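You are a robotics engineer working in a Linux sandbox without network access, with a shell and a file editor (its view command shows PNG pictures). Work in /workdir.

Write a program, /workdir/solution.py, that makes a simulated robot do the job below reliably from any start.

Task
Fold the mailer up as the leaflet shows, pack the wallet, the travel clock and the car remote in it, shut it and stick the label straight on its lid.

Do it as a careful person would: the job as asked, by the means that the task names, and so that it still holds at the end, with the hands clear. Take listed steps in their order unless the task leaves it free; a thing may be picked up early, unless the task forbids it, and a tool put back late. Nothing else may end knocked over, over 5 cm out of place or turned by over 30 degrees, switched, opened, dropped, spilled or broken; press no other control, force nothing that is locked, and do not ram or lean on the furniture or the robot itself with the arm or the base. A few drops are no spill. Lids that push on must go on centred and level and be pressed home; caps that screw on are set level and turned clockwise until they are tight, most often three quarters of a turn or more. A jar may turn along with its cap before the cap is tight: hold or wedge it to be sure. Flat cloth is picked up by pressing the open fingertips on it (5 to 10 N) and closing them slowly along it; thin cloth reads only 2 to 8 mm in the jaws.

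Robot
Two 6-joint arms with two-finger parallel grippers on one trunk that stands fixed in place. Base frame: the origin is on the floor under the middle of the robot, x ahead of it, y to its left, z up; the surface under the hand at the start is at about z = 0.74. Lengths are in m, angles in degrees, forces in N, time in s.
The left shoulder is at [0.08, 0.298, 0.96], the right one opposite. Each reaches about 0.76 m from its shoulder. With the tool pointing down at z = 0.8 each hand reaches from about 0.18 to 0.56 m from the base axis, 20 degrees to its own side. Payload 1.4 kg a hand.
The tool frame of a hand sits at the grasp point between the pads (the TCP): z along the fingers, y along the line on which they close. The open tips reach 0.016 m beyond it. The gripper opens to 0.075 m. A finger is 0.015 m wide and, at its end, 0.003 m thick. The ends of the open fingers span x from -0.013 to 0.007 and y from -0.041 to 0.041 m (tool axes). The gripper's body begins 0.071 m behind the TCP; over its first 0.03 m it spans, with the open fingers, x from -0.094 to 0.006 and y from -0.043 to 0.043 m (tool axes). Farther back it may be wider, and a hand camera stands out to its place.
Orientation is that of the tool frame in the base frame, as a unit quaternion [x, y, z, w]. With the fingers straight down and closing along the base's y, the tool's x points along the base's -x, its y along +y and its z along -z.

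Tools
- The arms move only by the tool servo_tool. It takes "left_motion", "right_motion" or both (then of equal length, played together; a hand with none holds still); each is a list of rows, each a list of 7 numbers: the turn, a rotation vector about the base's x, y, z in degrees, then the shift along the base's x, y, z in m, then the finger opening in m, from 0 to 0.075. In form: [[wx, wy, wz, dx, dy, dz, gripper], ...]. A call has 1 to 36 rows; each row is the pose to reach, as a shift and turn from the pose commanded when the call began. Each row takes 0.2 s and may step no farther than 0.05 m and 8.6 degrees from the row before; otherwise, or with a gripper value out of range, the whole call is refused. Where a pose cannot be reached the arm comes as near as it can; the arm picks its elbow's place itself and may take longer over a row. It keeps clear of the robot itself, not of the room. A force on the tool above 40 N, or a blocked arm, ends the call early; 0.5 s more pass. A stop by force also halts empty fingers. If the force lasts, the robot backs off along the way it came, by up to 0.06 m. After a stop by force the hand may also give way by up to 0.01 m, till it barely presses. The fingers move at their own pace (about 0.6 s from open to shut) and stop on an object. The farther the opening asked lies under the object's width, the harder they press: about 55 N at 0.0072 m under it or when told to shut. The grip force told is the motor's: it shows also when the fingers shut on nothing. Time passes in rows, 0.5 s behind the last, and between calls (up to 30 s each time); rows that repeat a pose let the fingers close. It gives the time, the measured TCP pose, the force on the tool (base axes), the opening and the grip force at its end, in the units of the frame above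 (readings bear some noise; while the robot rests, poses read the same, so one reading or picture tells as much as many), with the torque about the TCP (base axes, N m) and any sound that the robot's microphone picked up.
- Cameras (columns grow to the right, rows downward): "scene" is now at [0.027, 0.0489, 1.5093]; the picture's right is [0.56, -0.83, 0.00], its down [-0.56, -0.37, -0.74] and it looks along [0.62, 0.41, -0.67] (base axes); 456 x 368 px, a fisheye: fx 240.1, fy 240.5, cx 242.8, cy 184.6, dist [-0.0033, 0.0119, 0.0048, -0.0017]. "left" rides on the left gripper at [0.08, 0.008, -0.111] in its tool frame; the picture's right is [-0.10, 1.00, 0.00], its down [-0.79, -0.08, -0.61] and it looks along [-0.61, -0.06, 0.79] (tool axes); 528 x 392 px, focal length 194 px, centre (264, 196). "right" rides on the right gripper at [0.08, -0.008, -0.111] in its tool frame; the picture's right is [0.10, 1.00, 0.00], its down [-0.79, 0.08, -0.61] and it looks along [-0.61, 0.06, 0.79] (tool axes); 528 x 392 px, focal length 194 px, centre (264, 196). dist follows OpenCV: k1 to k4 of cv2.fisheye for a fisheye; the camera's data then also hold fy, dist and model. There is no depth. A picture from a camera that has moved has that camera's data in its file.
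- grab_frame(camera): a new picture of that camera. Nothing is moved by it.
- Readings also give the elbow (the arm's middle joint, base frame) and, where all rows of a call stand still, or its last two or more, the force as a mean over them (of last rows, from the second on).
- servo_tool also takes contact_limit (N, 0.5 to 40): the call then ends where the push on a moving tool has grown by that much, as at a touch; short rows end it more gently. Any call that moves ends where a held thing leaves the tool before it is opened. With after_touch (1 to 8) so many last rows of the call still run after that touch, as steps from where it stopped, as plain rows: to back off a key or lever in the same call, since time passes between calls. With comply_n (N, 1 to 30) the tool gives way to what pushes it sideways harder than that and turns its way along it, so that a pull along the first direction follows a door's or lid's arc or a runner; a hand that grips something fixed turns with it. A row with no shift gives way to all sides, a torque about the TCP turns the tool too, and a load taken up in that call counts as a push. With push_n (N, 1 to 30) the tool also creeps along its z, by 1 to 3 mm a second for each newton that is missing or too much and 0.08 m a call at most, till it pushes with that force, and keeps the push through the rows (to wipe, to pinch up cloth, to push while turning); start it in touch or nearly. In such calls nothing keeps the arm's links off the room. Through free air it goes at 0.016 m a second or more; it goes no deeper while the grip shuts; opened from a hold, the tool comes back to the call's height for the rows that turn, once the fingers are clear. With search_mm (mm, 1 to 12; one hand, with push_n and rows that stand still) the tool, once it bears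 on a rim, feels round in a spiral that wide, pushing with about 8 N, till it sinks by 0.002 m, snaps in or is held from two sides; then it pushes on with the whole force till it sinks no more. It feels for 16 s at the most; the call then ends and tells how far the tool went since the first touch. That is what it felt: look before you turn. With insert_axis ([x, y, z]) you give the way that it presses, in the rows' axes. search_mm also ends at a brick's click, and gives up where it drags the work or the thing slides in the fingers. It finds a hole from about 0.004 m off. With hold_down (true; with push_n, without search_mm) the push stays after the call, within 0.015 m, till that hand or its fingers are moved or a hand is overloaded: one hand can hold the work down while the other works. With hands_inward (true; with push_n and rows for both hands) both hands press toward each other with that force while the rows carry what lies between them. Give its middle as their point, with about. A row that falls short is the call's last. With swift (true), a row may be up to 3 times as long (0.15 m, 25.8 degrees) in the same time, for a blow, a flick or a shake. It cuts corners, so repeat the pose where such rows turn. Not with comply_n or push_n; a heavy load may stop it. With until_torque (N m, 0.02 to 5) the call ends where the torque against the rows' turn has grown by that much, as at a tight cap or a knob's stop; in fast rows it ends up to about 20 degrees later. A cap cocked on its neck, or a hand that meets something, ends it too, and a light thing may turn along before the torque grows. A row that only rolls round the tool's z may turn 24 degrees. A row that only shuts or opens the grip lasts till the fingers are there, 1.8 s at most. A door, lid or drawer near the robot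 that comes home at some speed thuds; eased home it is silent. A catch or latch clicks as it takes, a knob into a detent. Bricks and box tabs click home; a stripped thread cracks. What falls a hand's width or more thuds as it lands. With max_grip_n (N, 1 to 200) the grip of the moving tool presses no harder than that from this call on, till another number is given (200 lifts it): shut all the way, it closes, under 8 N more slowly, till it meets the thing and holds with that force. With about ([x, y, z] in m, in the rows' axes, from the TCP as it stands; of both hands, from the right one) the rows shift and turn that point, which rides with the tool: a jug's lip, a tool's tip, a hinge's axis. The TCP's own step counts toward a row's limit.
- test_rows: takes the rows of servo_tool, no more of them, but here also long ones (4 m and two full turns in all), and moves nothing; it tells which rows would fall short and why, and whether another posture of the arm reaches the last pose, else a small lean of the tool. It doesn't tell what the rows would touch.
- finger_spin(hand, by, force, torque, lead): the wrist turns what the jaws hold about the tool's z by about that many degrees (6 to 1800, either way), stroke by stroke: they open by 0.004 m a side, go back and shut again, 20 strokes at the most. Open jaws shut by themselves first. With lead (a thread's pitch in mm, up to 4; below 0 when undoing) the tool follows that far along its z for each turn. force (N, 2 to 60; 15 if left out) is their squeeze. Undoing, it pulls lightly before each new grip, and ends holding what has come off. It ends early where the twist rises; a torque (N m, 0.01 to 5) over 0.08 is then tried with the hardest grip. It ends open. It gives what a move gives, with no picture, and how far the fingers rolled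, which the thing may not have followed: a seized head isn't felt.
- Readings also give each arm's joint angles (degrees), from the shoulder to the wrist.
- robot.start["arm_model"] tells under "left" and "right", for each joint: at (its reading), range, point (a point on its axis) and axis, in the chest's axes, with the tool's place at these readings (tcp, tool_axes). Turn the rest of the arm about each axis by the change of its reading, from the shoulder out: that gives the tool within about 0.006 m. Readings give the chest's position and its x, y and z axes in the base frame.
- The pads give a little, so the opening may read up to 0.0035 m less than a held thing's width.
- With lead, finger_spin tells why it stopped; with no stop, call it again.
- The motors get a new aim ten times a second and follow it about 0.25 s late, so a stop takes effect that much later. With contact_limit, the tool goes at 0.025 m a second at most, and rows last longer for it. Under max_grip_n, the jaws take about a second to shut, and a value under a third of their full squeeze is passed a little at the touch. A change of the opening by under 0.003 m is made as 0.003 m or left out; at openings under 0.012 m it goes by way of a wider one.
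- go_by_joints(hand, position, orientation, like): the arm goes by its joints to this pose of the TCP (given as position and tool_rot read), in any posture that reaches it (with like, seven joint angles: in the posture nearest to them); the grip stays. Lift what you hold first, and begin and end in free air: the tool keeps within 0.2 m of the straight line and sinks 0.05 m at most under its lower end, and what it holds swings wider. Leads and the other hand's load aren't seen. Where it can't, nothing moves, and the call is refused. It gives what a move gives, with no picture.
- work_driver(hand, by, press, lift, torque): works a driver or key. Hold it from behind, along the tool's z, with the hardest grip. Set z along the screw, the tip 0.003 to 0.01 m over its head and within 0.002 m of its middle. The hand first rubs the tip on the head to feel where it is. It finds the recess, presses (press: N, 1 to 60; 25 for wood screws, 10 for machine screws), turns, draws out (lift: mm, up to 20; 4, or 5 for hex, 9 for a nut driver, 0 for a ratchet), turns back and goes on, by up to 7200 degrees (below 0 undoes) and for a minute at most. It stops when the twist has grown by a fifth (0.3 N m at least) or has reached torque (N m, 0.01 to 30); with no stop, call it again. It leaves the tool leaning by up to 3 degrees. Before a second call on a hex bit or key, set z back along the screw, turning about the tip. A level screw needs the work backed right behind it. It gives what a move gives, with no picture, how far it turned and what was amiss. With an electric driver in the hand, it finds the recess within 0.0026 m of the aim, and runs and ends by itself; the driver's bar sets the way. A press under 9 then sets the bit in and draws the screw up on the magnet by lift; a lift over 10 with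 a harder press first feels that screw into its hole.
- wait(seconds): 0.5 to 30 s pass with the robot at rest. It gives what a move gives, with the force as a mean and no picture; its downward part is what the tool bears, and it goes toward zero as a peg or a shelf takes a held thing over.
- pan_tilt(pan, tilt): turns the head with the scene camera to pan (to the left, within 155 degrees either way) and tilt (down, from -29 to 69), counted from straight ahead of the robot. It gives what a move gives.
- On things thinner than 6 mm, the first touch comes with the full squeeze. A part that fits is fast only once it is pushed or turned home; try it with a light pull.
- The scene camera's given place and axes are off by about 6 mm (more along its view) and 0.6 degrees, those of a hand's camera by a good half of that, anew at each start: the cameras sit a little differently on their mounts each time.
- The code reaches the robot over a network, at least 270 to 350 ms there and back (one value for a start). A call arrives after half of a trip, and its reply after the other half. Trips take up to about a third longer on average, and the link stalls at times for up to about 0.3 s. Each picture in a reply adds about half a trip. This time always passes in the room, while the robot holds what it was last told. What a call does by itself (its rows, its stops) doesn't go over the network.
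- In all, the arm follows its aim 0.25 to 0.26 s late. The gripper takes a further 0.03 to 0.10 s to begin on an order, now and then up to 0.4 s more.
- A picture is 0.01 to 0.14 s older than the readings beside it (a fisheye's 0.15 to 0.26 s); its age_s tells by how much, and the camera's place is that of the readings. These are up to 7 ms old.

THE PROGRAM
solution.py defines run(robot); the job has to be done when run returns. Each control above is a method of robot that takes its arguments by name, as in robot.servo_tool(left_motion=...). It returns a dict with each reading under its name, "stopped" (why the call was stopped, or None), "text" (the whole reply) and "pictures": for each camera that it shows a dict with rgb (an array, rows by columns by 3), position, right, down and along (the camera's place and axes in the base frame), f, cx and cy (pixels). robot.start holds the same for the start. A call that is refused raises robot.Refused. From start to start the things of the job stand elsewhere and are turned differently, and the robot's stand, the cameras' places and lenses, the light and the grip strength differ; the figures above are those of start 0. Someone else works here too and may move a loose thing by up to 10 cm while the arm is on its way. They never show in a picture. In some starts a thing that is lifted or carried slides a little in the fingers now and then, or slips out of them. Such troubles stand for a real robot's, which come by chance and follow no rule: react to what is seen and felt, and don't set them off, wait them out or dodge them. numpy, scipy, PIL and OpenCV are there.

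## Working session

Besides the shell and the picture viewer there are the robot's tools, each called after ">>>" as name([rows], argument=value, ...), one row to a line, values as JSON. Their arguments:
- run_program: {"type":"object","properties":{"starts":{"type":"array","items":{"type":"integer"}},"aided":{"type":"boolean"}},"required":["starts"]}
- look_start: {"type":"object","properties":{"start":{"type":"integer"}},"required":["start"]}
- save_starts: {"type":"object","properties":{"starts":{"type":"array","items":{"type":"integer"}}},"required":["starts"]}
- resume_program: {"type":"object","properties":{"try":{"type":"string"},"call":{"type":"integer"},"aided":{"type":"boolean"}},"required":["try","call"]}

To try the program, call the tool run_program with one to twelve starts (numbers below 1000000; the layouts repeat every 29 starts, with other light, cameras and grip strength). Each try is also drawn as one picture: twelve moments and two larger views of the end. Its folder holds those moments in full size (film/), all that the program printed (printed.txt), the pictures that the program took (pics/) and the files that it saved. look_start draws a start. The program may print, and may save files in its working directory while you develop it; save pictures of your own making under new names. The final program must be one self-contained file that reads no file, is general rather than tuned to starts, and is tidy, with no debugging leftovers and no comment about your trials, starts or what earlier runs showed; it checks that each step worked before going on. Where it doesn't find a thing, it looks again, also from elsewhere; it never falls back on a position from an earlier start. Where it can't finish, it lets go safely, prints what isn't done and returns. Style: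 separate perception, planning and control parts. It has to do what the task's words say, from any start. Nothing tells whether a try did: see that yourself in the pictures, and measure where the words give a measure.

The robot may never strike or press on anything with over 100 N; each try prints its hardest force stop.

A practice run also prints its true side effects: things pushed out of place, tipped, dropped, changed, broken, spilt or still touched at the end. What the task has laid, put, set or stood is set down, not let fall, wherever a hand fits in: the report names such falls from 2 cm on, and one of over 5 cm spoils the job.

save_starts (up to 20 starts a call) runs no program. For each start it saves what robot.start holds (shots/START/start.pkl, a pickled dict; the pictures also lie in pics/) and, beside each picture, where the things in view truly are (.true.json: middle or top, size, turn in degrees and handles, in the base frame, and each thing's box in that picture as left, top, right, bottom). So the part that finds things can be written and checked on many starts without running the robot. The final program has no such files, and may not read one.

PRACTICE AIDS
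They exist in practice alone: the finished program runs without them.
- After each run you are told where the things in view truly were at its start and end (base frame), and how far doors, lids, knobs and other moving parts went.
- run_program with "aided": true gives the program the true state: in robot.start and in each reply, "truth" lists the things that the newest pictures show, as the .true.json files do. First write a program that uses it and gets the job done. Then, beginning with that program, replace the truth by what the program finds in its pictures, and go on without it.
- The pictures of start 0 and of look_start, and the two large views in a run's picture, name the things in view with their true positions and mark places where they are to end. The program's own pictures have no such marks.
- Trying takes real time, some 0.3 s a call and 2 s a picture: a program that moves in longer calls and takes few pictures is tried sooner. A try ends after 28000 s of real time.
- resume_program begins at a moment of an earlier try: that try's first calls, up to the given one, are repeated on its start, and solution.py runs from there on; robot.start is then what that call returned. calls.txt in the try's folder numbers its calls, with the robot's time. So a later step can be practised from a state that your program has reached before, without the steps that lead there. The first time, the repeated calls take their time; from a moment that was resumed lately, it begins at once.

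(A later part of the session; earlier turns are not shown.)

```bash
cd /workdir; cat dev/lib4.py
```

```text
from lib3 import *
import lib3
I=lambda a,x,y: float(np.interp(a,x,y))
class Side:
    """waypoints written for the right hand working, mirrored for s=-1; w = worker, h = holder"""
    def __init__(z,b,s): z.b=b; z.s=s; z.n={'w':'r' if s>0 else 'l','h':'l' if s>0 else 'r'}
    def P(z,p,fwd,lean,yaw,g=0,F=(0,0,0),side=0,px=0,d=0,head=0):
        s=z.s; return z.b.P([s*p[0],p[1],p[2]],ori(fwd,s*lean,s*yaw,s*head),g,(s*F[0],F[1],F[2]),s*side,d,px)
    def move(z,v=0.01,hold=2,**k): z.b.move(v,hold,**{z.n[a]:w for a,w in k.items()})
    def goto(z,**k): z.b.goto(**{z.n[a]:w for a,w in k.items()})
    def H(z,x,y,h,F=(0,0,0),fw=0,ln=-30,yaw=-90): return z.P([x,y,h],fw,ln,yaw,0,F,px=5)
def wait(b,t):
    if DRY[0] is None: b.last=b.r.wait(seconds=t)
def rotx(a): return rx(D(a))
def Q(S,p,R,g=0,F=(0,0,0),side=0,d=16,px=0):
    """waypoint with the tool's axes R given in the box frame for the right hand; mirrored for the left"""
    s=S.s; b=S.b; M=np.diag([s,1,1.]); R=M@R@np.diag([1,s,1.])
    return b.P(M@np.array(p,float),rz(-np.pi/2)@R,g,M@np.array(F,float),s*side,d,px)
def bo(*a): return rz(np.pi/2)@ori(*a)
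def prise(S,N=8,top=100):
    E=lambda x,z,n=0,d=0: S.P([x,-22,z],10,10,0,25,(-n,0,-d),-1,5)
    H=lambda z,F=(0,0,0): S.H(142,10,z,F,10,-35,0)
    S.goto(w=E(256,60)); S.goto(h=H(50))
    def A(a,r=70.2,k=1):
        c,s=cs(a); n=k*I(a,[30,70],[N,4]); f=k*min(1.7,a*0.16)
        return S.P([176+r*c,-22,0.5+r*s],10,I(a,[0,100],[10,20]),0,25,(-n*c-f*s,0,f*c-n*s),-1,5)
    S.move(h=[H(3),H(3,[2,0,-14])],w=[E(256,10),E(256,1),E(256,1,0,1.5)],hold=0)
    S.move(0.003,w=[E(249,0,2,1.5),E(246,0,4,3)],hold=0)
    S.move(h=[H(3,[N-4,0,-10-N])],w=[E(246,0,N,3)])
    S.move(0.004,w=[A(a) for a in range(4,41,4)]); S.b.st('p40','')
    S.move(0.006,h=[H(3,[2,0,-14])],w=[A(a) for a in range(45,top+1,5)]); S.b.st('peak','')
    S.move(w=[A(top,k=0),A(top,95,0)]); S.b.st('rest','')
    S.move(h=[H(3),H(60)],w=[S.P([240,-22,110],10,10,0,25)])
def grip(S,a=90,fw=0,g=0,r=48,y=0,tilt=0,fz=0,lift=0,off=0,dy=0):
    """hand on the inner wall that stands at a; the base tilted about its front (tilt>0) or back (tilt<0) hinge"""
    c,s=cs(a); p=np.array([175+r*c+off*s,y,2+r*s-off*c]); R=ry(D(90-a))@bo(fw,0,0)
    h=np.array([0,-49 if tilt>0 else 49,1.5]); T=rotx(tilt)
    return Q(S,T@(p-h)+h+[0,dy,lift],T@R,g,(0,0,-fz))
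def _ang(s):
    T={''.join(w[0] for w in t['name'].split()[1:]):t for t in s.last.get('truth',[]) if 'now' in t}; o={k:t['now'] for k,t in T.items()}
    for k,t in T.items():
        if k[1:] in('fe','be') and k[1]+'w' not in o:
            a=rz(s.box[2]).T@t['axis']; a=a*(1 if k[0]=='l' else -1)*(1 if k[1]=='b' else -1); o[k[1]+'w']=np.degrees(np.arctan2(a[2],a[1]*(1 if k[1]=='b' else -1)))
    return {k:v for k,v in o.items() if abs(v)>1.5}
Bot.ang=_ang
def axes(u,n):
    """tool axes: z along u, y as near n as can be"""
    z=np.array(u,float); z/=np.linalg.norm(z); y=n-z*(z@n); y/=np.linalg.norm(y); return np.stack([np.cross(y,z),y,z],1)
def sweep(b,key,a0,a1,**k): b.exp=lambda t: {**k,key:a0+(a1-a0)*t}
def front(S,a,f=1,x=-50,off=0):
    c,s=cs(a); F=f*I(a,[40,80,145],[0.5,3,3.5])
    if a<90: p=[x,-49-72*c-1.5*s-3-off,1.5+72*s-15]; F=(0,F,0)
    else: p=[x,-49-57*c-4.5*s,1.5+57*s-3*c]; F=(0,F*s,F*c)
    return Q(S,p,bo(18,15,90),0,F,d=0)
def back(S,a,f=1,x=62,r=192,g=50,off=0):
    c,s=cs(a); n=np.array([0,-s,c]); u=bo(I(a,[35,90,145],[25,0,10]),I(a,[35,90,145],[55,55,35]),0)[:,2]
    F=f*I(a,[35,80,145],[0.3,1.2,1.3]); gap=1.5+off+(83-x)*max(0,-u@n)/abs(u[0])
    return Q(S,np.array([x,49+r*c,1.5+r*s])-gap*n,axes(u,n),g,F*n,side=-1,d=0)
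def ear(S,k,a,w,f=1,r=38,v=33,off=0):
    """k: 'f' or 'b'; w: the wall's angle at rest"""
    c,s=cs(a); F=f*I(a,[0,15,150],[0,1.8,2.8]); ang={k+'w':w+F*c*v*0.18,'r'+k+'e':a}; Re,te=frames(ang)['r'+k+'e']; n=Re[:,2]
    if k=='f': R=bo(I(a,[0,60,150],[28,32,25]),I(a,[0,60,150],[30,30,52]),I(a,[0,60,150],[-45,-45,-25]))
    else: x=[0,20,40,60,85]; R=bo(I(a,x,[-18,-18,-15,30,48]),I(a,x,[60,58,50,42,30]),I(a,x,[45,45,25,-15,-30]))
    gap=abs(n@R[:,0])*6.5+abs(n@R[:,1])*3+off
    return Q(S,Re@[95+r,(49+v)*(1 if k=='b' else -1),-gap]+te,R,0,F*n,d=0)
def side(S,ow,iw,g=0,n=0,fw=25,r=48):
    """pinch on the inner wall with the outer wall raised by ow"""
    c,s=cs(ow); c2,s2=cs(ow+iw); p=[98+77*c+r*c2,0,2+77*s+r*s2]
    return Q(S,p,ry(D(90-ow-iw))@bo(fw,0,0),g,(-n*c,0,-n*s))
def fork(S,x,z,g=75,F=(0,0,0),fw=27,y=2,ln=0): return Q(S,[x,y,z],bo(fw,ln,0),g,F,side=1,d=0)
def palm(S,x,z,g,f=0,fw=44,y=-32): return Q(S,[x,y,z],bo(fw,0,0),g,(0,0,-f),d=76,px=8)
def setgrip(b,h,n):
    if DRY[0] is None: A=b.arm[h]; b.play({h:[(A.cmd,A.g,A.des)]},0,max_grip_n=n)
def heard(b,n0): return DRY[0] is None and any('click' in str(r.get('heard','')) for _,_,r in b.r.log[n0:])
def roll(S):
    b=S.b; h={'r':'right','l':'left'}[S.n['w']]; w=S.n['w']
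    def K(x,z,ln,g=75,F=(0,0,0),y=5): return Q(S,[x,y,z],ry(D(ln))@bo(36,0,0),g,F,side=1,d=0)
    def V(ow,th,L,F=2):
        u=np.array(cs(ow)); n=np.array([-u[1],u[0]]); t=I(th,[105,170],[12,55]); A=[98,1.5]+72*u+6*np.array(cs(ow+t))
        P=A+48*np.array(cs(ow+th))+2*np.array(cs(ow+th-90)); O=[98,1.5]+L*u-1.5*n; d=O-P
        return K(*P,np.degrees(np.arctan2(-d[1],d[0])),np.hypot(*d),(F*n[0],0,F*n[1]),I(th,[105,170],[5,10]))
    S.move(0.02,w=[K(215,150,50),K(200,85,50)]); b.st('near',w)
    S.move(0.006,w=[K(x,z,50,F=F) for x,z,F in [(134,97,(-1,0,0)),(112,83,(-1,0,-1))]]); b.st('over',w)
    S.move(0.006,w=[V(45,105,66,1)],hold=3); b.st('caught',w); b.look(S.n['h'])
    S.move(0.005,w=[V(a,I(a,[45,65],[105,98]),I(a,[45,70],[66,55])) for a in range(50,91,5)]); b.st('up',w)
    S.move(0.004,w=[V(90,t,I(t,[100,165],[55,29]),1) for t in range(105,166,5)],hold=3); b.st('165',w)
    S.move(w=[palm(S,95,88,16)],hold=5); b.st('16',w)
    setgrip(b,h,8); S.move(w=[palm(S,95,82,0)],hold=8); b.st('shut',w); n0=len(b.r.log)
    for z,f in((76,3),(75,14),(75,22),(75,30)):
        S.move(0.003,w=[palm(S,95,z,0,f)],hold=3); b.st('z%d f%d'%(z,f),w)
        if heard(b,n0): break
    else:
        S.move(w=[palm(S,95,75,16,30)],hold=6); b.st('open',w)
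    S.move(w=[palm(S,95,80,25)],hold=4); setgrip(b,h,200); S.move(w=[palm(S,95,160,25)]); b.st('rest',w)
def _tips():
    s=np.arange(0,50,1.5); x0=np.interp(s,[0,56],[-7,-52]); x1=np.interp(s,[0,76],[6,10]); t=np.interp(s,[0,20,40,55],[3,7,12,18])
    return np.concatenate([np.stack([x,k*t,-s],1) for x in (x0,x1,(x0+x1)/2) for k in (1,-1)])
TIPS=_tips()
def push(S,k,ang,uv,R,F=0,off=0,inward=0):
    """shut fingertips behind the flat point uv of panel k, just touching it"""
    Re,te=frames(ang)[k]; L=TIPS@R.T@Re; n,c=geo.EDG[k]; ins=((L[:,:2]+uv)@n.T-c).max(1)<0; ins[0]=True
    return Q(S,Re@[*uv,-L[ins,2].max()-off]+te,R,0,F*Re[:,2]-inward*Re[:,0],d=0)
def ear(S,k,a,w,f=1,r=37,v=38,off=0,give=0.18):
    c,s=cs(a); F=f*I(a,[0,15,150],[0,1.8,2.8]); ang={k+'w':w+F*c*v*give,'r'+k+'e':a}
    if k=='f': R=bo(I(a,[0,60,150],[28,32,25]),I(a,[0,60,150],[30,30,52]),I(a,[0,60,150],[-45,-45,-25]))
    else: R=bo(50,I(a,[0,20,110,150],[30,24,26,12]),I(a,[0,20,60,110,150],[-38,-30,-30,-15,0]))
    return push(S,'r'+k+'e',ang,np.array([95+r,(49+v)*(1 if k=='b' else -1)]),R,F,off,f*I(a,[0,10,30,50],[0,1.5,1.5,0]) if k=='b' else 0)
def fpin(S,g,f=0,up=0,a=90,x=38):
    c,s=cs(a); r=32+up; return Q(S,[x+up*0.5,-49-r*c,1.5+r*s],rotx(90-a)@bo(0,28,90),g,(0,0,-f),d=0)
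def holdfront(S,a=81,f=16):
    S.goto(w=fpin(S,30,up=110,a=a)); S.move(w=[fpin(S,30,a=a)]); S.move(w=[fpin(S,0,a=a)],hold=4); S.move(w=[fpin(S,0,4),fpin(S,0,f)])
def dropfront(S):
    S.move(w=[fpin(S,0)]); S.move(w=[fpin(S,30)],hold=3); S.move(0.02,w=[fpin(S,30,up=110)])
def ears(S,st,bw):
    b=S.b; w=S.n['w']; b.exp=st; b.skip=('fw',w+'be',w+'fe')
    E=lambda k,a,*p,**kw: ear(S,k,a,bw if k=='b' else 90,*p,give=0.18*(k=='b' and bw<85),**kw)
    S.goto(w=S.P([200,60,110],50,30,-38)); S.move(0.02,w=[E('b',0,0,off=14,r=60,v=50),E('b',0,0,off=4)]); b.st('at be',w); b.exp=None
    S.move(0.005,w=[E('b',a) for a in range(5,146,5)]); b.st('be',w)
    wait(b,3); S.move(w=[E('b',a,0) for a in range(140,69,-10)]+[E('b',70,0,v=100,off=10)]); b.st('rest',w)
    S.goto(w=E('f',0,v=100,off=15)); S.move(w=[E('f',0,off=12)])
    S.move(0.005,w=[E('f',a) for a in range(5,150,5)]); b.st('fe',w)
    wait(b,3); S.move(w=[E('f',a,0) for a in range(140,69,-10)]+[E('f',70,0,v=100,off=10)]); b.st('rest',w)
    st.update({w+'fe':88,w+'be':88})
def repush(S,a0=55):
    S.goto(w=S.P([200,60,200],20,40,90,50)); S.goto(w=back(S,a0,0,x=120,off=10)); S.move(w=[back(S,a0,0,off=10)])
    S.move(0.015,w=[back(S,a) for a in range(a0+5,101,5)]); S.b.st('bw',S.n['w']); S.move(0.015,w=[back(S,a,0) for a in range(95,79,-5)]+[back(S,80,0,off=20),back(S,80,0,x=170,off=20)]); S.b.st('rest',S.n['w'])
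def hoist(S):
    b=S.b; w=S.n['w']
    S.goto(w=S.P([230,20,170],10,40,30,30)); S.goto(w=side(S,0,50,30,r=110)); S.move(w=[side(S,0,50,30)]); S.move(w=[side(S,0,50)],hold=4); b.st('pinch',w); b.exp=None
    S.move(w=[side(S,0,a) for a in range(55,91,5)])
    S.move(w=[side(S,a,90,n=0) for a in range(5,26,5)]); b.st('ow25',w)
    S.move(w=[side(S,a,min(90,115-a),n=3) for a in range(30,71,5)]); b.st('ow',w)
    S.move(w=[side(S,a,50) for a in range(65,34,-5)]); S.move(w=[side(S,35,50,30)],hold=4); S.move(w=[side(S,35,50,30,r=110)]); b.st('rest',w)
def back(S,a,f=1,x=62,r=192,g=50,off=0):
    c,s=cs(a); n=np.array([0,-s,c]); u=bo(I(a,[35,90,145],[25,0,10]),I(a,[35,90,145],[55,55,35]),0)[:,2]
    F=f*I(a,[35,80,145],[0.3,1.2,1.3]); gap=1.5+off+(83-x)*max(0,-u@n)/abs(u[0]); c2,s2=cs(min(a,135))
    return Q(S,np.array([x,49+r*c,1.5+r*s])-gap*n,axes(u,np.array([0,-s2,c2])),g,F*n,side=-1,d=0)
def back(S,a,f=1,x=62,r=192,g=50,off=0):
    c,s=cs(a); n=np.array([0,-s,c]); u=bo(I(a,[35,90,130,155],[25,0,5,-8]),I(a,[35,90,145],[55,55,35]),0)[:,2]
    F=f*I(a,[35,80,145],[0.3,1.2,1.3]); gap=1.5+off+(83-x)*max(0,-u@n)/abs(u[0]); c2,s2=cs(min(a,135))
    return Q(S,np.array([x,49+r*c,1.5+r*s])-gap*n,axes(u,np.array([0,-s2,c2])),g,F*n,side=-1,d=0)
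def ears(S,st,bw,fw):
    b=S.b; w=S.n['w']; b.exp=st; b.skip=('fw',w+'be',w+'fe',S.n['h']+'iw'); W={'b':bw,'f':fw}
    E=lambda k,a,*p,**kw: ear(S,k,a,W[k],*p,give=0.18*(W[k]<85),**kw)
    S.goto(w=S.P([200,60,110],50,30,-38)); S.move(0.02,w=[E('b',0,0,off=14,r=60,v=50),E('b',0,0,off=4)]); b.st('at be',''); b.exp=None
    S.move(0.005,w=[E('b',a) for a in range(5,146,5)]+[E('b',a,0) for a in range(140,69,-10)]+[E('b',70,0,v=100,off=10)]); b.st('be','')
    S.goto(w=E('f',0,v=100,off=15)); S.move(w=[E('f',0,off=12)])
    S.move(0.005,w=[E('f',a) for a in range(5,146,5)]+[E('f',a,0) for a in range(140,69,-10)]+[E('f',70,0,v=100,off=10)]); b.st('fe','')
    st.update({w+'fe':88,w+'be':88})
def roll(S,stop=False):
    b=S.b; h={'r':'right','l':'left'}[S.n['w']]; w=S.n['w']
    def K(x,z,ln,g=75,F=(0,0,0),y=5): return Q(S,[x,y,z],ry(D(ln))@bo(36,0,0),g,F,side=1,d=0)
    def V(ow,th,L,F=2):
        u=np.array(cs(ow)); n=np.array([-u[1],u[0]]); t=I(th,[105,170],[12,55]); A=[98,1.5]+72*u+6*np.array(cs(ow+t))
        P=A+48*np.array(cs(ow+th))+2*np.array(cs(ow+th-90)); O=[98,1.5]+L*u-1.5*n; d=O-P
        return K(*P,np.degrees(np.arctan2(-d[1],d[0])),np.hypot(*d),(F*n[0],0,F*n[1]),I(th,[105,170],[5,10]))
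    S.move(0.02,w=[K(200,150,30,20),K(197,90,30,20)]); b.st('near','')
    S.move(0.006,w=[K(170,94,40,45),K(134,97,50,F=(-1,0,0)),K(112,83,50,F=(-1,0,-1))]); b.st('over','')
    S.move(0.006,w=[V(45,105,66,1)],hold=3); b.st('caught','')
    S.move(0.005,w=[V(a,I(a,[45,65],[105,98]),I(a,[45,70],[66,55])) for a in range(50,91,5)]); b.st('up','')
    S.move(0.004,w=[V(90,t,I(t,[100,165],[55,29]),1) for t in range(105,166,5)],hold=3); b.st('165','')
    S.move(w=[palm(S,95,88,16)],hold=3); b.st('16','')
    if not stop: latch(S)
def latch(S):
    b=S.b; w=S.n['w']; n0=len(b.r.log)
    S.move(0.004,w=[palm(S,95,76,13,3),palm(S,95,75,13,20)],hold=1); b.st('p20',w)
    for k in range(2):
        S.move(w=[palm(S,95,75,0,20)],hold=3); b.st('shut',w)
        S.move(w=[palm(S,95,75,16,20)],hold=3); b.st('open',w)
        if heard(b,n0): break
        S.move(w=[palm(S,95,75,16,27)],hold=2); b.st('p30',w)
        if heard(b,n0): break
def ears(S,st,bw,fw):
    b=S.b; w=S.n['w']; b.exp=st; b.skip=('fw',w+'be',w+'fe',S.n['h']+'iw'); W={'b':bw,'f':fw}
    E=lambda k,a,*p,**kw: ear(S,k,a,W[k],*p,give=0.18*(W[k]<85),**kw)
    S.goto(w=S.P([200,60,110],50,30,-38)); S.move(0.02,w=[E('b',0,0,off=14,r=60,v=50),E('b',0,0,off=4)]); b.exp=None
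    S.move(0.005,w=[E('b',a) for a in range(5,151,5)]); b.st('peak',''); S.move(w=[E('b',a,0) for a in range(140,69,-10)]+[E('b',70,0,v=100,off=10)],hold=0); b.st('be','')
    S.goto(w=E('f',0,v=100,off=15)); S.move(w=[E('f',0,off=12)],hold=0)
    S.move(0.005,w=[E('f',a) for a in range(5,146,5)]); b.st('peak',''); S.move(w=[E('f',a,0) for a in range(140,69,-10)]+[E('f',70,0,v=100,off=10)],hold=0); b.st('fe','')
    st.update({w+'fe':88,w+'be':88})
def hoist(S,fw=25):
    b=S.b; w=S.n['w']; Z=lambda *a,**k: side(S,*a,fw=fw,**k)
    S.goto(w=S.P([230,20,170],10,40,30,30)); S.goto(w=Z(0,50,30,r=110)); S.move(w=[Z(0,50,30)],hold=0); S.move(w=[Z(0,50)],hold=4); b.exp=None
    S.move(w=[Z(0,a) for a in range(55,81,5)]+[Z(a,80) for a in range(5,21,5)]+[Z(a,100-a,n=3) for a in range(25,71,5)]); b.st('ow',w)
    S.move(w=[Z(a,I(a,[35,65],[50,35])) for a in range(65,34,-5)],hold=0); S.move(w=[Z(35,50,30)],hold=3); S.move(0.02,w=[Z(35,50,30,r=110)],hold=0); b.st('rest','')
def tab(b,k):
    A=b.ang() if DRY[0] is None else {}
    if all(k+n in A for n in('ow','wt','iw')):
        a=np.cumsum([A[k+n] for n in('ow','wt','iw')]); P=np.array([98,1.5])+sum(l*np.array(cs(t)) for l,t in zip((72,6,73),a)); h={'r':'right','l':'left'}[k]
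        print('    tab',P.round(2),'w',b.last[h+'_width'],b.last[h+'_gripper_force'],'z',b.where(h,b.arm[h].pt)[2])
def palm(S,x,z,g,f=0,lam=0,fx=0,fw=44,y=-32): return Q(S,[x,y,z],ry(D(-lam))@bo(fw,0,0),g,(-fx,0,-f),d=76,px=8)
def clamp(S,g,lam=0,f=0,z=34,fw=36,y=0,x=95): return Q(S,[x,y,z],ry(D(-lam))@bo(fw,0,0),g,(0,0,-f),d=12)
```

```bash
cd /workdir; cat dev/lib5.py; cat dev/dry.py
```

```text
from lib4 import *
import lib0, lib1, lib2, lib3
def solve(s,p,R,F=None):
    B=mat(D(s.x[12:15])); a,m=ik(s.h,B.T@(np.asarray(p)-s.b0-s.x[15:18]/1000)+s.b0,B.T@R)
    a=a-D(s.x[:6]); a=a-SAG*grav(s.h,a)
    if F is not None:
        t,T,P,A=chain(s.h,a); tau=((np.cross(t+T@np.array(getattr(s,'pt',(0,0,0.016)))-P,F[:3])+F[3:])*A).sum(1); a=a+tau*(1/STIFF+SAG)
    return a,m
lib0.Arm.solve=solve
def lpath(s,h,way,v=0.01,w=6,g=None):
    A=s.arm[h]; out=[]; g=A.g if g is None else g; six=lambda F: np.r_[F,np.zeros(6-len(F))]
    for wp in way:
        p,R,g,F,A.pt=wp; F0=six(getattr(A,'F',np.zeros(3))); A.F=F=six(F); p0,R0=A.goal; d=rv(R@R0.T); pt=np.array(A.pt); c0,c=p0+R0@pt,p+R@pt
        n=max(1,int(np.ceil(max(np.linalg.norm(p-p0)/v,np.linalg.norm(d)/D(w),np.linalg.norm((F-F0)*[1,1,1,10,10,10])/2.5)-1e-6)))
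        for i in range(1,n+1):
            Ri=mat(d*i/n)@R0; pi=c0+(c-c0)*i/n-Ri@pt; a,m=A.solve(pi,Ri,F0+(F-F0)*i/n); out.append((a,g,A.solve(pi,Ri)[0]))
            if m<0: raise RuntimeError('UNREACHABLE %s %s %s'%(h,p,np.degrees(a).round()))
        A.goal=(p,R)
    return out
Bot.lpath=lpath
def heel(S,x,z,g,f=0,lam=0,psi=0,fx=0,P=0,fw=44,y=-32):
    """palm on the roll; lam, psi swing the tips outward; P: outward push of the inner fingertip, borne by the palm"""
    R=rz(D(-psi))@ry(D(-lam))@bo(fw,0,0); w=list(Q(S,[x,y,z],R,g,(-fx,0,-f),d=76,px=8))
    w[3]=np.r_[w[3],np.cross(w[1]@[-0.008,0,0.073],S.b.Fb([S.s*P,0,0]))]; return w
def reanchor(b):
    if DRY[0] is not None: return
    for h,A in b.arm.items():
        A.des=A.cmd=ik(h,np.array(b.last[h+'_position']),Rot.from_quat(b.last[h+'_tool_rot']).as_matrix())[0]; A.goal=A.pose(A.cmd); A.F=np.zeros(3)
BOX=dict(fw=90,bw=90,**{k+n:90 for k in 'rl' for n in('ow','wt','iw','fe','be')})
def tpin(S,g,f=0,up=0,a=0,x=30,r=30,ln=20,fy=0):
    c,s=cs(a); r=r+up; return Q(S,[x,49-r*s,167.5+r*c],rotx(a)@bo(0,ln,90),g,(0,fy,-f),d=0)
def wing(S,a,f=1,r=48,v=55,off=0,yaw=-90):
    F=f*I(a,[0,15,160],[0,3.5,3]); R=bo(0,I(a,[0,160],[50,60]),yaw,I(a,[0,40,160],[10,0,-45]))
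    return push(S,'rlw',dict(bw=90,rlw=a),np.array([87+r,120+v]),R,F,off)
def foldwing(S,top=160):
    b=S.b; w=S.n['w']; st=dict(BOX,**getattr(b,'k_st',{})); b.exp=st; b.skip=(w+'lw','tf')
    S.goto(w=S.P([200,90,200],0,45,-60)); S.move(0.02,w=[wing(S,0,0,r=90,off=20),wing(S,0,0,off=12)],hold=0); b.st('at wing','')
    for a0,a1 in((0,40),(40,100),(100,top)):
        sweep(b,w+'lw',a0,a1,**st); S.move(0.006,w=[wing(S,a) for a in range(a0+5,a1+1,5)]); b.st('w%d'%a1,'lr')
    b.exp=None; S.move(w=[wing(S,a,0) for a in range(top-10,79,-10)]+[wing(S,80,0,off=20),wing(S,80,0,off=70,v=100)]); b.st('rest','')
    b.k_st={**getattr(b,'k_st',{}),w+'lw':95}
def tpin(S,g,f=0,up=0,a=0,x=45,r=32,ln=50,fy=0):
    c,s=cs(a); r=r+up; return Q(S,[x+up,49-r*s,167.5+r*c],rotx(a)@bo(0,ln,90),g,(0,fy,-f),d=0)
def wing(S,a,f=1,r=48,v=55,off=0):
    F=f*I(a,[0,15,160],[0,3.5,3]); x=[0,40,100,160]; R=bo(0,I(a,x,[42,48,52,65]),30,I(a,x,[-22,-25,-30,-50]))
    return push(S,'rlw',dict(bw=90,rlw=a),np.array([87+r,120+v]),R,F,off)
def holdtuck(S,f=8):
    S.goto(w=S.P([190,20,240],0,50,60,head=-20)); S.goto(w=tpin(S,30,up=50)); S.move(w=[tpin(S,30)],hold=0); S.move(w=[tpin(S,0)],hold=4); S.move(w=[tpin(S,0,f)]); S.b.st('tuck',S.n['w'])
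def droptuck(S):
    S.move(w=[tpin(S,0)]); S.move(w=[tpin(S,30)],hold=3); S.move(0.02,w=[tpin(S,30,up=50)],hold=0)
def foldwing(S,top=160):
    b=S.b; w=S.n['w']; st=dict(BOX,**getattr(b,'k_st',{})); b.exp=st; b.skip=(w+'lw','tf')
    S.goto(w=S.P([210,70,170],0,45,30,head=-25)); S.move(0.02,w=[wing(S,0,0,r=90,off=20),wing(S,0,0,off=12)],hold=0); b.st('at wing','')
    for a0,a1 in((0,40),(40,100),(100,top)):
        sweep(b,w+'lw',a0,a1,**st); S.move(0.006,w=[wing(S,a) for a in range(a0+5,a1+1,5)]); b.st('w%d'%a1,'lr')
    b.exp=None; S.move(w=[wing(S,a,0) for a in range(top-10,79,-10)]+[wing(S,80,0,off=20),wing(S,80,0,off=70,v=120)]); b.st('rest','')
    b.k_st={**getattr(b,'k_st',{}),w+'lw':95}
def lidpts(phi,beta,rt,rl):
    A=np.array([49,72.5])+95*np.array(cs(phi+90))
    return A+rt*np.array(cs(phi+beta+90))+1.5*np.array(cs(phi+beta)),A-rl*np.array(cs(phi+90))+1.5*np.array(cs(phi))
def vtip(S,P,fwd,g,F=(0,0),side=1,ln=25,x=0): return Q(S,[x,*P],rotx(fwd)@bo(0,ln,90),g,(0,*F),side=side,d=0,px=5)
def vpush(S,phi,beta,f=1,off=0):
    P,_=lidpts(phi,beta,I(beta,[35,100],[48,37]),0); n=f*I(beta,[35,80],[1,7]); P=P+[I(beta,[60,100],[3,0]),off]
    return vtip(S,P,I(beta,[60,115],[0,-8]),75,(n*I(beta,[35,70,115],[-0.4,0.15,0.25]),-n),ln=35)
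def vhold(S,phi,beta=125,rt=35,f=4,dg=0):
    P,B=lidpts(phi,beta,rt,rt-3); d=B-P; return vtip(S,P,np.degrees(np.arctan2(d[1],d[0])),np.hypot(*d)+dg,(0,-f),ln=I(phi,[20,50],[35,25]))
def lidpush(S,phi,fwd=0,g=60,f=5,rl=32): return vtip(S,lidpts(phi,0,0,rl)[1],fwd,g,(0,-f),side=-1)
import sys; sys.path.insert(0,'/workdir/dev'); sys.path.insert(0,'/workdir')
import lib3, solution
for box in eval(sys.argv[1]) if len(sys.argv)>1 else [(0.388,0.004,-81),(0.40,0.0,-90),(0.40,0.13,-90),(0.46,0.0,-90),(0.46,0.1,-90)]:
    print(box); lib3.DRY[0]=box; solution.run(None)
```

```bash
cd /workdir; cat dev/geo.py dev/kin.py dev/harness.py dev/clear.py
```

```text
"""articulated mailer and clearance checks (mm, box frame)"""
import numpy as np
from kin import *
from harness import orient, mat, rv
from clear import armparts, pair, handparts
def mirror(P): return [(-x,y) for x,y in P[::-1]]
def rect(x0,x1,y0,y1): return [(x0,y0),(x1,y0),(x1,y1),(x0,y1)]
EAR=[(95,52.5),(140.6,57),(140.6,102.5),(115.6,117.2),(95,118.7)]
WING=[(87,123),(110,128.2),(120,134.2),(130.3,142.2),(140.6,152.3),(149.6,163.5),(149.6,186.9),(87,209)]
# name: parent, hinge point, axis, outline
PAN={'base':(None,None,None,rect(-98,98,-49,49)),
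 'fw':('base',(0,-49),(-1,0),rect(-95,95,-120.7,-49)),
 'bw':('base',(0,49),(1,0),rect(-95,95,49,120)),
 'l':('bw',(0,120),(1,0),rect(-87,87,120,215)),
 'tf':('l',(0,215),(1,0),[(-83,215),(83,215),(83,260),(77,274.5),(63,280.5),(-63,280.5),(-77,274.5),(-83,260)])}
for k,s in (('r',1),('l',-1)):
    m=(lambda P:P) if s>0 else mirror
    PAN[k+'fe']=('fw',(95*s,0),(0,-s),m([(x,-y) for x,y in EAR[::-1]]))
    PAN[k+'be']=('bw',(95*s,0),(0,-s),m(EAR))
    PAN[k+'lw']=('l',(87*s,0),(0,-s),m(WING))
    PAN[k+'ow']=('base',(98*s,0),(0,-s),m(rect(98,170,-51,51)))
    PAN[k+'wt']=(k+'ow',(170*s,0),(0,-s),m(rect(170,176,-47,47)))
    PAN[k+'iw']=(k+'wt',(176*s,0),(0,-s),m([(176,-47),(246.2,-43.6),(249,0),(246.2,43.6),(176,47)]))
def frames(ang,R0=np.eye(3),t0=np.zeros(3)):
    F={}
    for k,(par,h,ax,_) in PAN.items():
        if par is None: F[k]=(R0,t0); continue
        R=mat(np.array([*ax,0.])*D(ang.get(k,0))); h=np.array([*h,1.5]); Rp,tp=F[par]; F[k]=(Rp@R,Rp@(h-R@h)+tp)
    return F
def on(ang,k,x,y,z=1.5):
    R,t=frames(ang)[k]; return R@[x,y,z]+t
EDG={}
for k,v in PAN.items():
    P=np.array(v[3],float); d=np.roll(P,-1,0)-P; n=np.stack([d[:,1],-d[:,0]],1); n/=np.linalg.norm(n,axis=1,keepdims=True); EDG[k]=(n,(n*P).sum(1))
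def pdist(F,k,P):
    R,t=F[k]; Q=(P-t)@R; n,c=EDG[k]; a=(Q[:,:2]@n.T-c).max(1); b=abs(Q[:,2]-1.5)-1.5
    return np.hypot(np.maximum(a,0),np.maximum(b,0))
class Scene:
    def __init__(s,box): s.box=np.array(box,float); s.M=rz(D(box[2])); s.c=np.array([box[0],box[1],0.74])
    def arm(s,h,p,tilt,az,yaw,g=0,side=0,px=0,pz=16,F=None):
        R=rz(D(s.box[2]+90))@(orient(tilt,az,yaw) if np.isscalar(tilt) else tilt); tip=s.M@np.array(p)/1000+s.c
        a,m=ik(h,tip-R@np.array([px,side*g/2,pz])/1000,R); A=armparts(h,a,g/1000)
        return dict(h=h,a=a,m=m,parts=A,tip=tip)
    def vsbox(s,A,F,skip=(),near=22):
        best=(99,'','')
        for part,P in A['parts'].items():
            if part in('upper',): continue
            Q=(P-s.c)@s.M*1000; far=np.linalg.norm(P-A['tip'],axis=1)*1000>near
            if part[0]=='f' and part!='fore': far=((P-A['tip'])@fk(A['h'],A['a'])[1][:,2])<-near/1000
            if far.any(): best=min(best,(Q[far,2].min(),part,'table'))
            for k in F:
                q=Q[far] if k in skip else Q
                if len(q): best=min(best,(pdist(F,k,q).min(),part,k))
        return best
def plat(A):
    best=(99,'')
    for k,P in A['parts'].items():
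        if k=='upper': continue
        front=0.14 if k=='cam' else 0.165
        d=np.linalg.norm(np.maximum(0,np.maximum(P-[front,0.45,0.89],[-1,-0.45,0.8]-P)),axis=1).min()*1000; best=min(best,(d,k))
    return best
def fmt(t): return '%.0f'%t[0]+':'+'/'.join(t[1:])
def draw(S,arms,F,views=((-60,25),(0,89),(0,5),(-90,5)),size=400):
    import cv2
    out=[]
    for az,el in views:
        V=(rz(D(az))@rx(-D(el))); im=np.full((size,size,3),255,np.uint8); sc=size/620
        def pr(Q): X=(np.asarray(Q,float)-[0,30,90])@V; return np.stack([size/2+sc*X[...,0],size/2-sc*X[...,2]],-1)
        for A,c in zip(arms,((220,120,120),(120,120,220))):
            for P in A['parts'].values():
                u=pr((P-S.c)@S.M*1000).astype(int); u=u[((u>=0)&(u<size)).all(1)]; im[u[:,1],u[:,0]]=c
        for k,(R,t) in F.items():
            cv2.polylines(im,[(pr(np.array([(x,y,1.5) for x,y in PAN[k][3]])@R.T+t)*8).astype(np.int32)],True,(0,0,0),1,cv2.LINE_AA,3)
        out.append(im)
    return np.hstack(out)
def ori(fwd,side,yaw,head=0):
    """yaw about the vertical, then leaning to the right by side, then tips forward by fwd, then turned by head"""
    return rz(D(head))@ry(-D(fwd))@rx(D(side))@rz(D(yaw))@DOWN
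def check(boxes,steps):
    """steps: (tag, frames, [(hand, p, R, g, side, pz, skip)...])"""
    for tag,F,hands in steps:
        worst={}
        for box in boxes:
            S=Scene(box); A=[S.arm(h,p,R,0,0,g,sd,0,pz) for h,p,R,g,sd,pz,_ in hands]
            def put(k,v): worst[k]=min(worst.get(k,(1e9,)),v)
            for a,hh in zip(A,hands):
                lim=np.minimum(a['a']-LO,HI-a['a']); j=lim.argmin()
                put(a['h'][0]+'m',(np.degrees(a['m']),'J%d'%(j+1) if lim[j]<=a['m']+1e-9 else 'far')); put(a['h'][0]+'p',plat(a)); put(a['h'][0]+'b',S.vsbox(a,F,hh[6],28))
            if len(A)>1: put('aa',pair(A[0]['parts'],A[1]['parts']))
        print(tag,*[k+'='+fmt(v) for k,v in worst.items() if v[0]<(40 if k!='aa' else 100)])
import numpy as np
from scipy.spatial.transform import Rotation as Rot
SIDE={'left':1,'right':-1}
def rx(a): c,s=np.cos(a),np.sin(a); return np.array([[1,0,0],[0,c,-s],[0,s,c]])
def ry(a): c,s=np.cos(a),np.sin(a); return np.array([[c,0,s],[0,1,0],[-s,0,c]])
def rz(a): c,s=np.cos(a),np.sin(a); return np.array([[c,-s,0],[s,c,0],[0,0,1]])
D=np.radians
UP=0.264; FORE=np.array([-0.06,0,0.245]); WR=0.074; TOOL=np.array([0.0443,0,0.1662])
LO=D([-148,-88,2,-88,-88,-118]); HI=D([148,118,175,88,88,118])
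def joints(hand,q):
    s=SIDE[hand]; return D([-s*q[0],q[1],q[3],q[4],-s*(q[5]-90),-s*q[6]])
def chain(hand,a):
    R=rz(a[0]); p0=np.array([0.06,0.3*SIDE[hand],0.96]); P=[p0]; A=[R[:,2]]
    p=p0+R@[0.02,0,0]; P.append(p); A.append(R[:,1]); R=R@ry(a[1])
    p=p+R@[0,0,UP]; P.append(p); A.append(R[:,1]); R=R@ry(a[2])
    p=p+R@FORE; P.append(p); A.append(R[:,1]); R=R@ry(a[3])
    p=p+R@[0,0,WR]; P.append(p); A.append(R[:,0]); R=R@rx(a[4])
    P.append(p); A.append(R[:,2]); R=R@rz(a[5])
    return p+R@TOOL,R,np.array(P),np.array(A)
def fk(hand,a): return chain(hand,a)[:2]
def ik(hand,p,R):
    w=np.asarray(p)-R@TOOL-[0.06,0.3*SIDE[hand],0.96]
    a0=np.arctan2(w[1],w[0]); M=rz(-a0)@R
    a4=-np.arcsin(np.clip(M[1,2],-1,1)); th=np.arctan2(M[0,2],M[2,2])%(2*np.pi); a5=np.arctan2(M[1,0],M[1,1])
    u=np.hypot(w[0],w[1])-0.02-WR*np.sin(th); v=w[2]-WR*np.cos(th)
    L=np.linalg.norm(FORE); d=np.hypot(u,v); c=(d*d-UP*UP-L*L)/(2*UP*L)
    e=np.arccos(np.clip(c,-1,1)); a1=np.arctan2(u,v)-np.arctan2(L*np.sin(e),UP+L*np.cos(e)); a2=e+np.arctan2(0.06,0.245)
    a=np.array([a0,a1,a2,th-a1-a2,a4,a5])
    margin=min(np.min(a-LO),np.min(HI-a),(UP+L-d)*10)
    return a,margin
DOWN=np.diag([-1.,1,-1])
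import numpy as np, pickle, time, traceback
from scipy.spatial.transform import Rotation as Rot
from kin import *
class Rec:
    def __init__(s,robot):
        s.r=robot; s.start=robot.start; s.Refused=robot.Refused; s.log=[('start',{},robot.start)]
    def __getattr__(s,n):
        f=getattr(s.r,n)
        def g(**k):
            r=f(**k); s.log.append((n,k,r)); return r
        return g
    def dump(s): pickle.dump(s.log,open('log.pkl','wb'))
def rv(R): return Rot.from_matrix(R).as_rotvec()
def mat(v): return Rot.from_rotvec(v).as_matrix()
def orient(tilt,az,yaw):
    """tool down, turned by yaw about the vertical, then tipped by tilt so that the tips point toward azimuth az"""
    ax=np.array([np.sin(D(az)),-np.cos(D(az)),0]); return mat(ax*D(tilt))@rz(D(yaw))@DOWN
import numpy as np
from scipy.spatial import cKDTree
from kin import *
def boxpts(lo,hi,step=8):
    g=[np.linspace(a,b,max(2,int(np.ceil((b-a)/step))+1)) for a,b in zip(lo,hi)]
    P=np.stack(np.meshgrid(*g,indexing='ij'),-1).reshape(-1,3); return P[((P==lo)|(P==hi)).any(1)]
def cyl(a,b,r,step=10):
    a,b=np.array(a,float),np.array(b,float); L=np.linalg.norm(b-a); t=(b-a)/L; u=np.cross(t,[0,1,0.01]); u/=np.linalg.norm(u); v=np.cross(t,u)
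    n=max(4,int(2*np.pi*r/step)); an=np.arange(n)*2*np.pi/n; ring=np.outer(np.cos(an),u)+np.outer(np.sin(an),v)
    return np.concatenate([a+t*s+r*ring for s in np.linspace(0,L,max(2,int(L/step)+1))]+[e+r*0.5*ring for e in (a,b)])
def finger():
    P=[]
    for s,x0,x1,t in zip(S:=np.arange(0,77,4.),np.interp(S,[0,56,68,76],[-7,-52,-95,-95]),np.interp(S,[0,76],[6,10]),np.interp(S,[0,20,40,55,66,76],[3,7,12,18,25,25])):
        for x in np.linspace(x0,x1,max(3,int((x1-x0)/6))): P+=[(x,0,16-s),(x,t,16-s)]
    return np.array(P)
FING=finger()
def handparts(h,g):
    g=g*1000; s=SIDE[h]
    return {'f+':FING+[0,g/2,0],'f-':FING*[1,-1,1]-[0,g/2,0],'rail':boxpts([-94,-43,-86],[8,43,-60]),'motor':np.r_[cyl([-44,0,-86],[-44,0,-192],28),boxpts([-92,-18,-106],[-72,18,-86])],
      'cam':np.r_[cyl([-20,0,-116],[80,8*s,-116],4),boxpts([70,8*s-12,-128],[96,8*s+12,-104])]}
def armparts(h,a,g):
    p,T,P,A=chain(h,a); out={k:v/1000@T.T+p for k,v in handparts(h,g).items()}
    R4=rz(a[0])@ry(a[1]+a[2]+a[3]); R3=rz(a[0])@ry(a[1]+a[2])
    out['j5']=cyl([-95,0,0],[-25,0,0],29)/1000@R4.T+P[4]
    out['j4']=np.r_[cyl([0,-35,0],[0.1,35,0],32),cyl([-10,0,0],[-60,0,60],25)]/1000@R4.T+P[3]
    out['fore']=cyl([-60,0,0],[-60,0,245],32,15)/1000@R3.T+P[2]
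    out['upper']=cyl(P[1]*1000,P[2]*1000,40,20)/1000
    return out
def pair(pa,pb):
    na=[k for k in pa for _ in pa[k]]; nb=[k for k in pb for _ in pb[k]]
    d,j=cKDTree(np.concatenate(list(pb.values()))).query(np.concatenate(list(pa.values())),distance_upper_bound=0.08); i=d.argmin()
    return (d[i]*1000,na[i],nb[j[i]]) if np.isfinite(d[i]) else (80,'','')
def platform(pa):
    best=(80,'')
    for k,P in pa.items():
        if k=='upper': continue
        d=np.linalg.norm(np.maximum(0,np.maximum(P-[0.14,0.45,0.89],[-1,-0.45,0.8]-P)),axis=1).min()*1000; best=min(best,(d,k))
    return best
```

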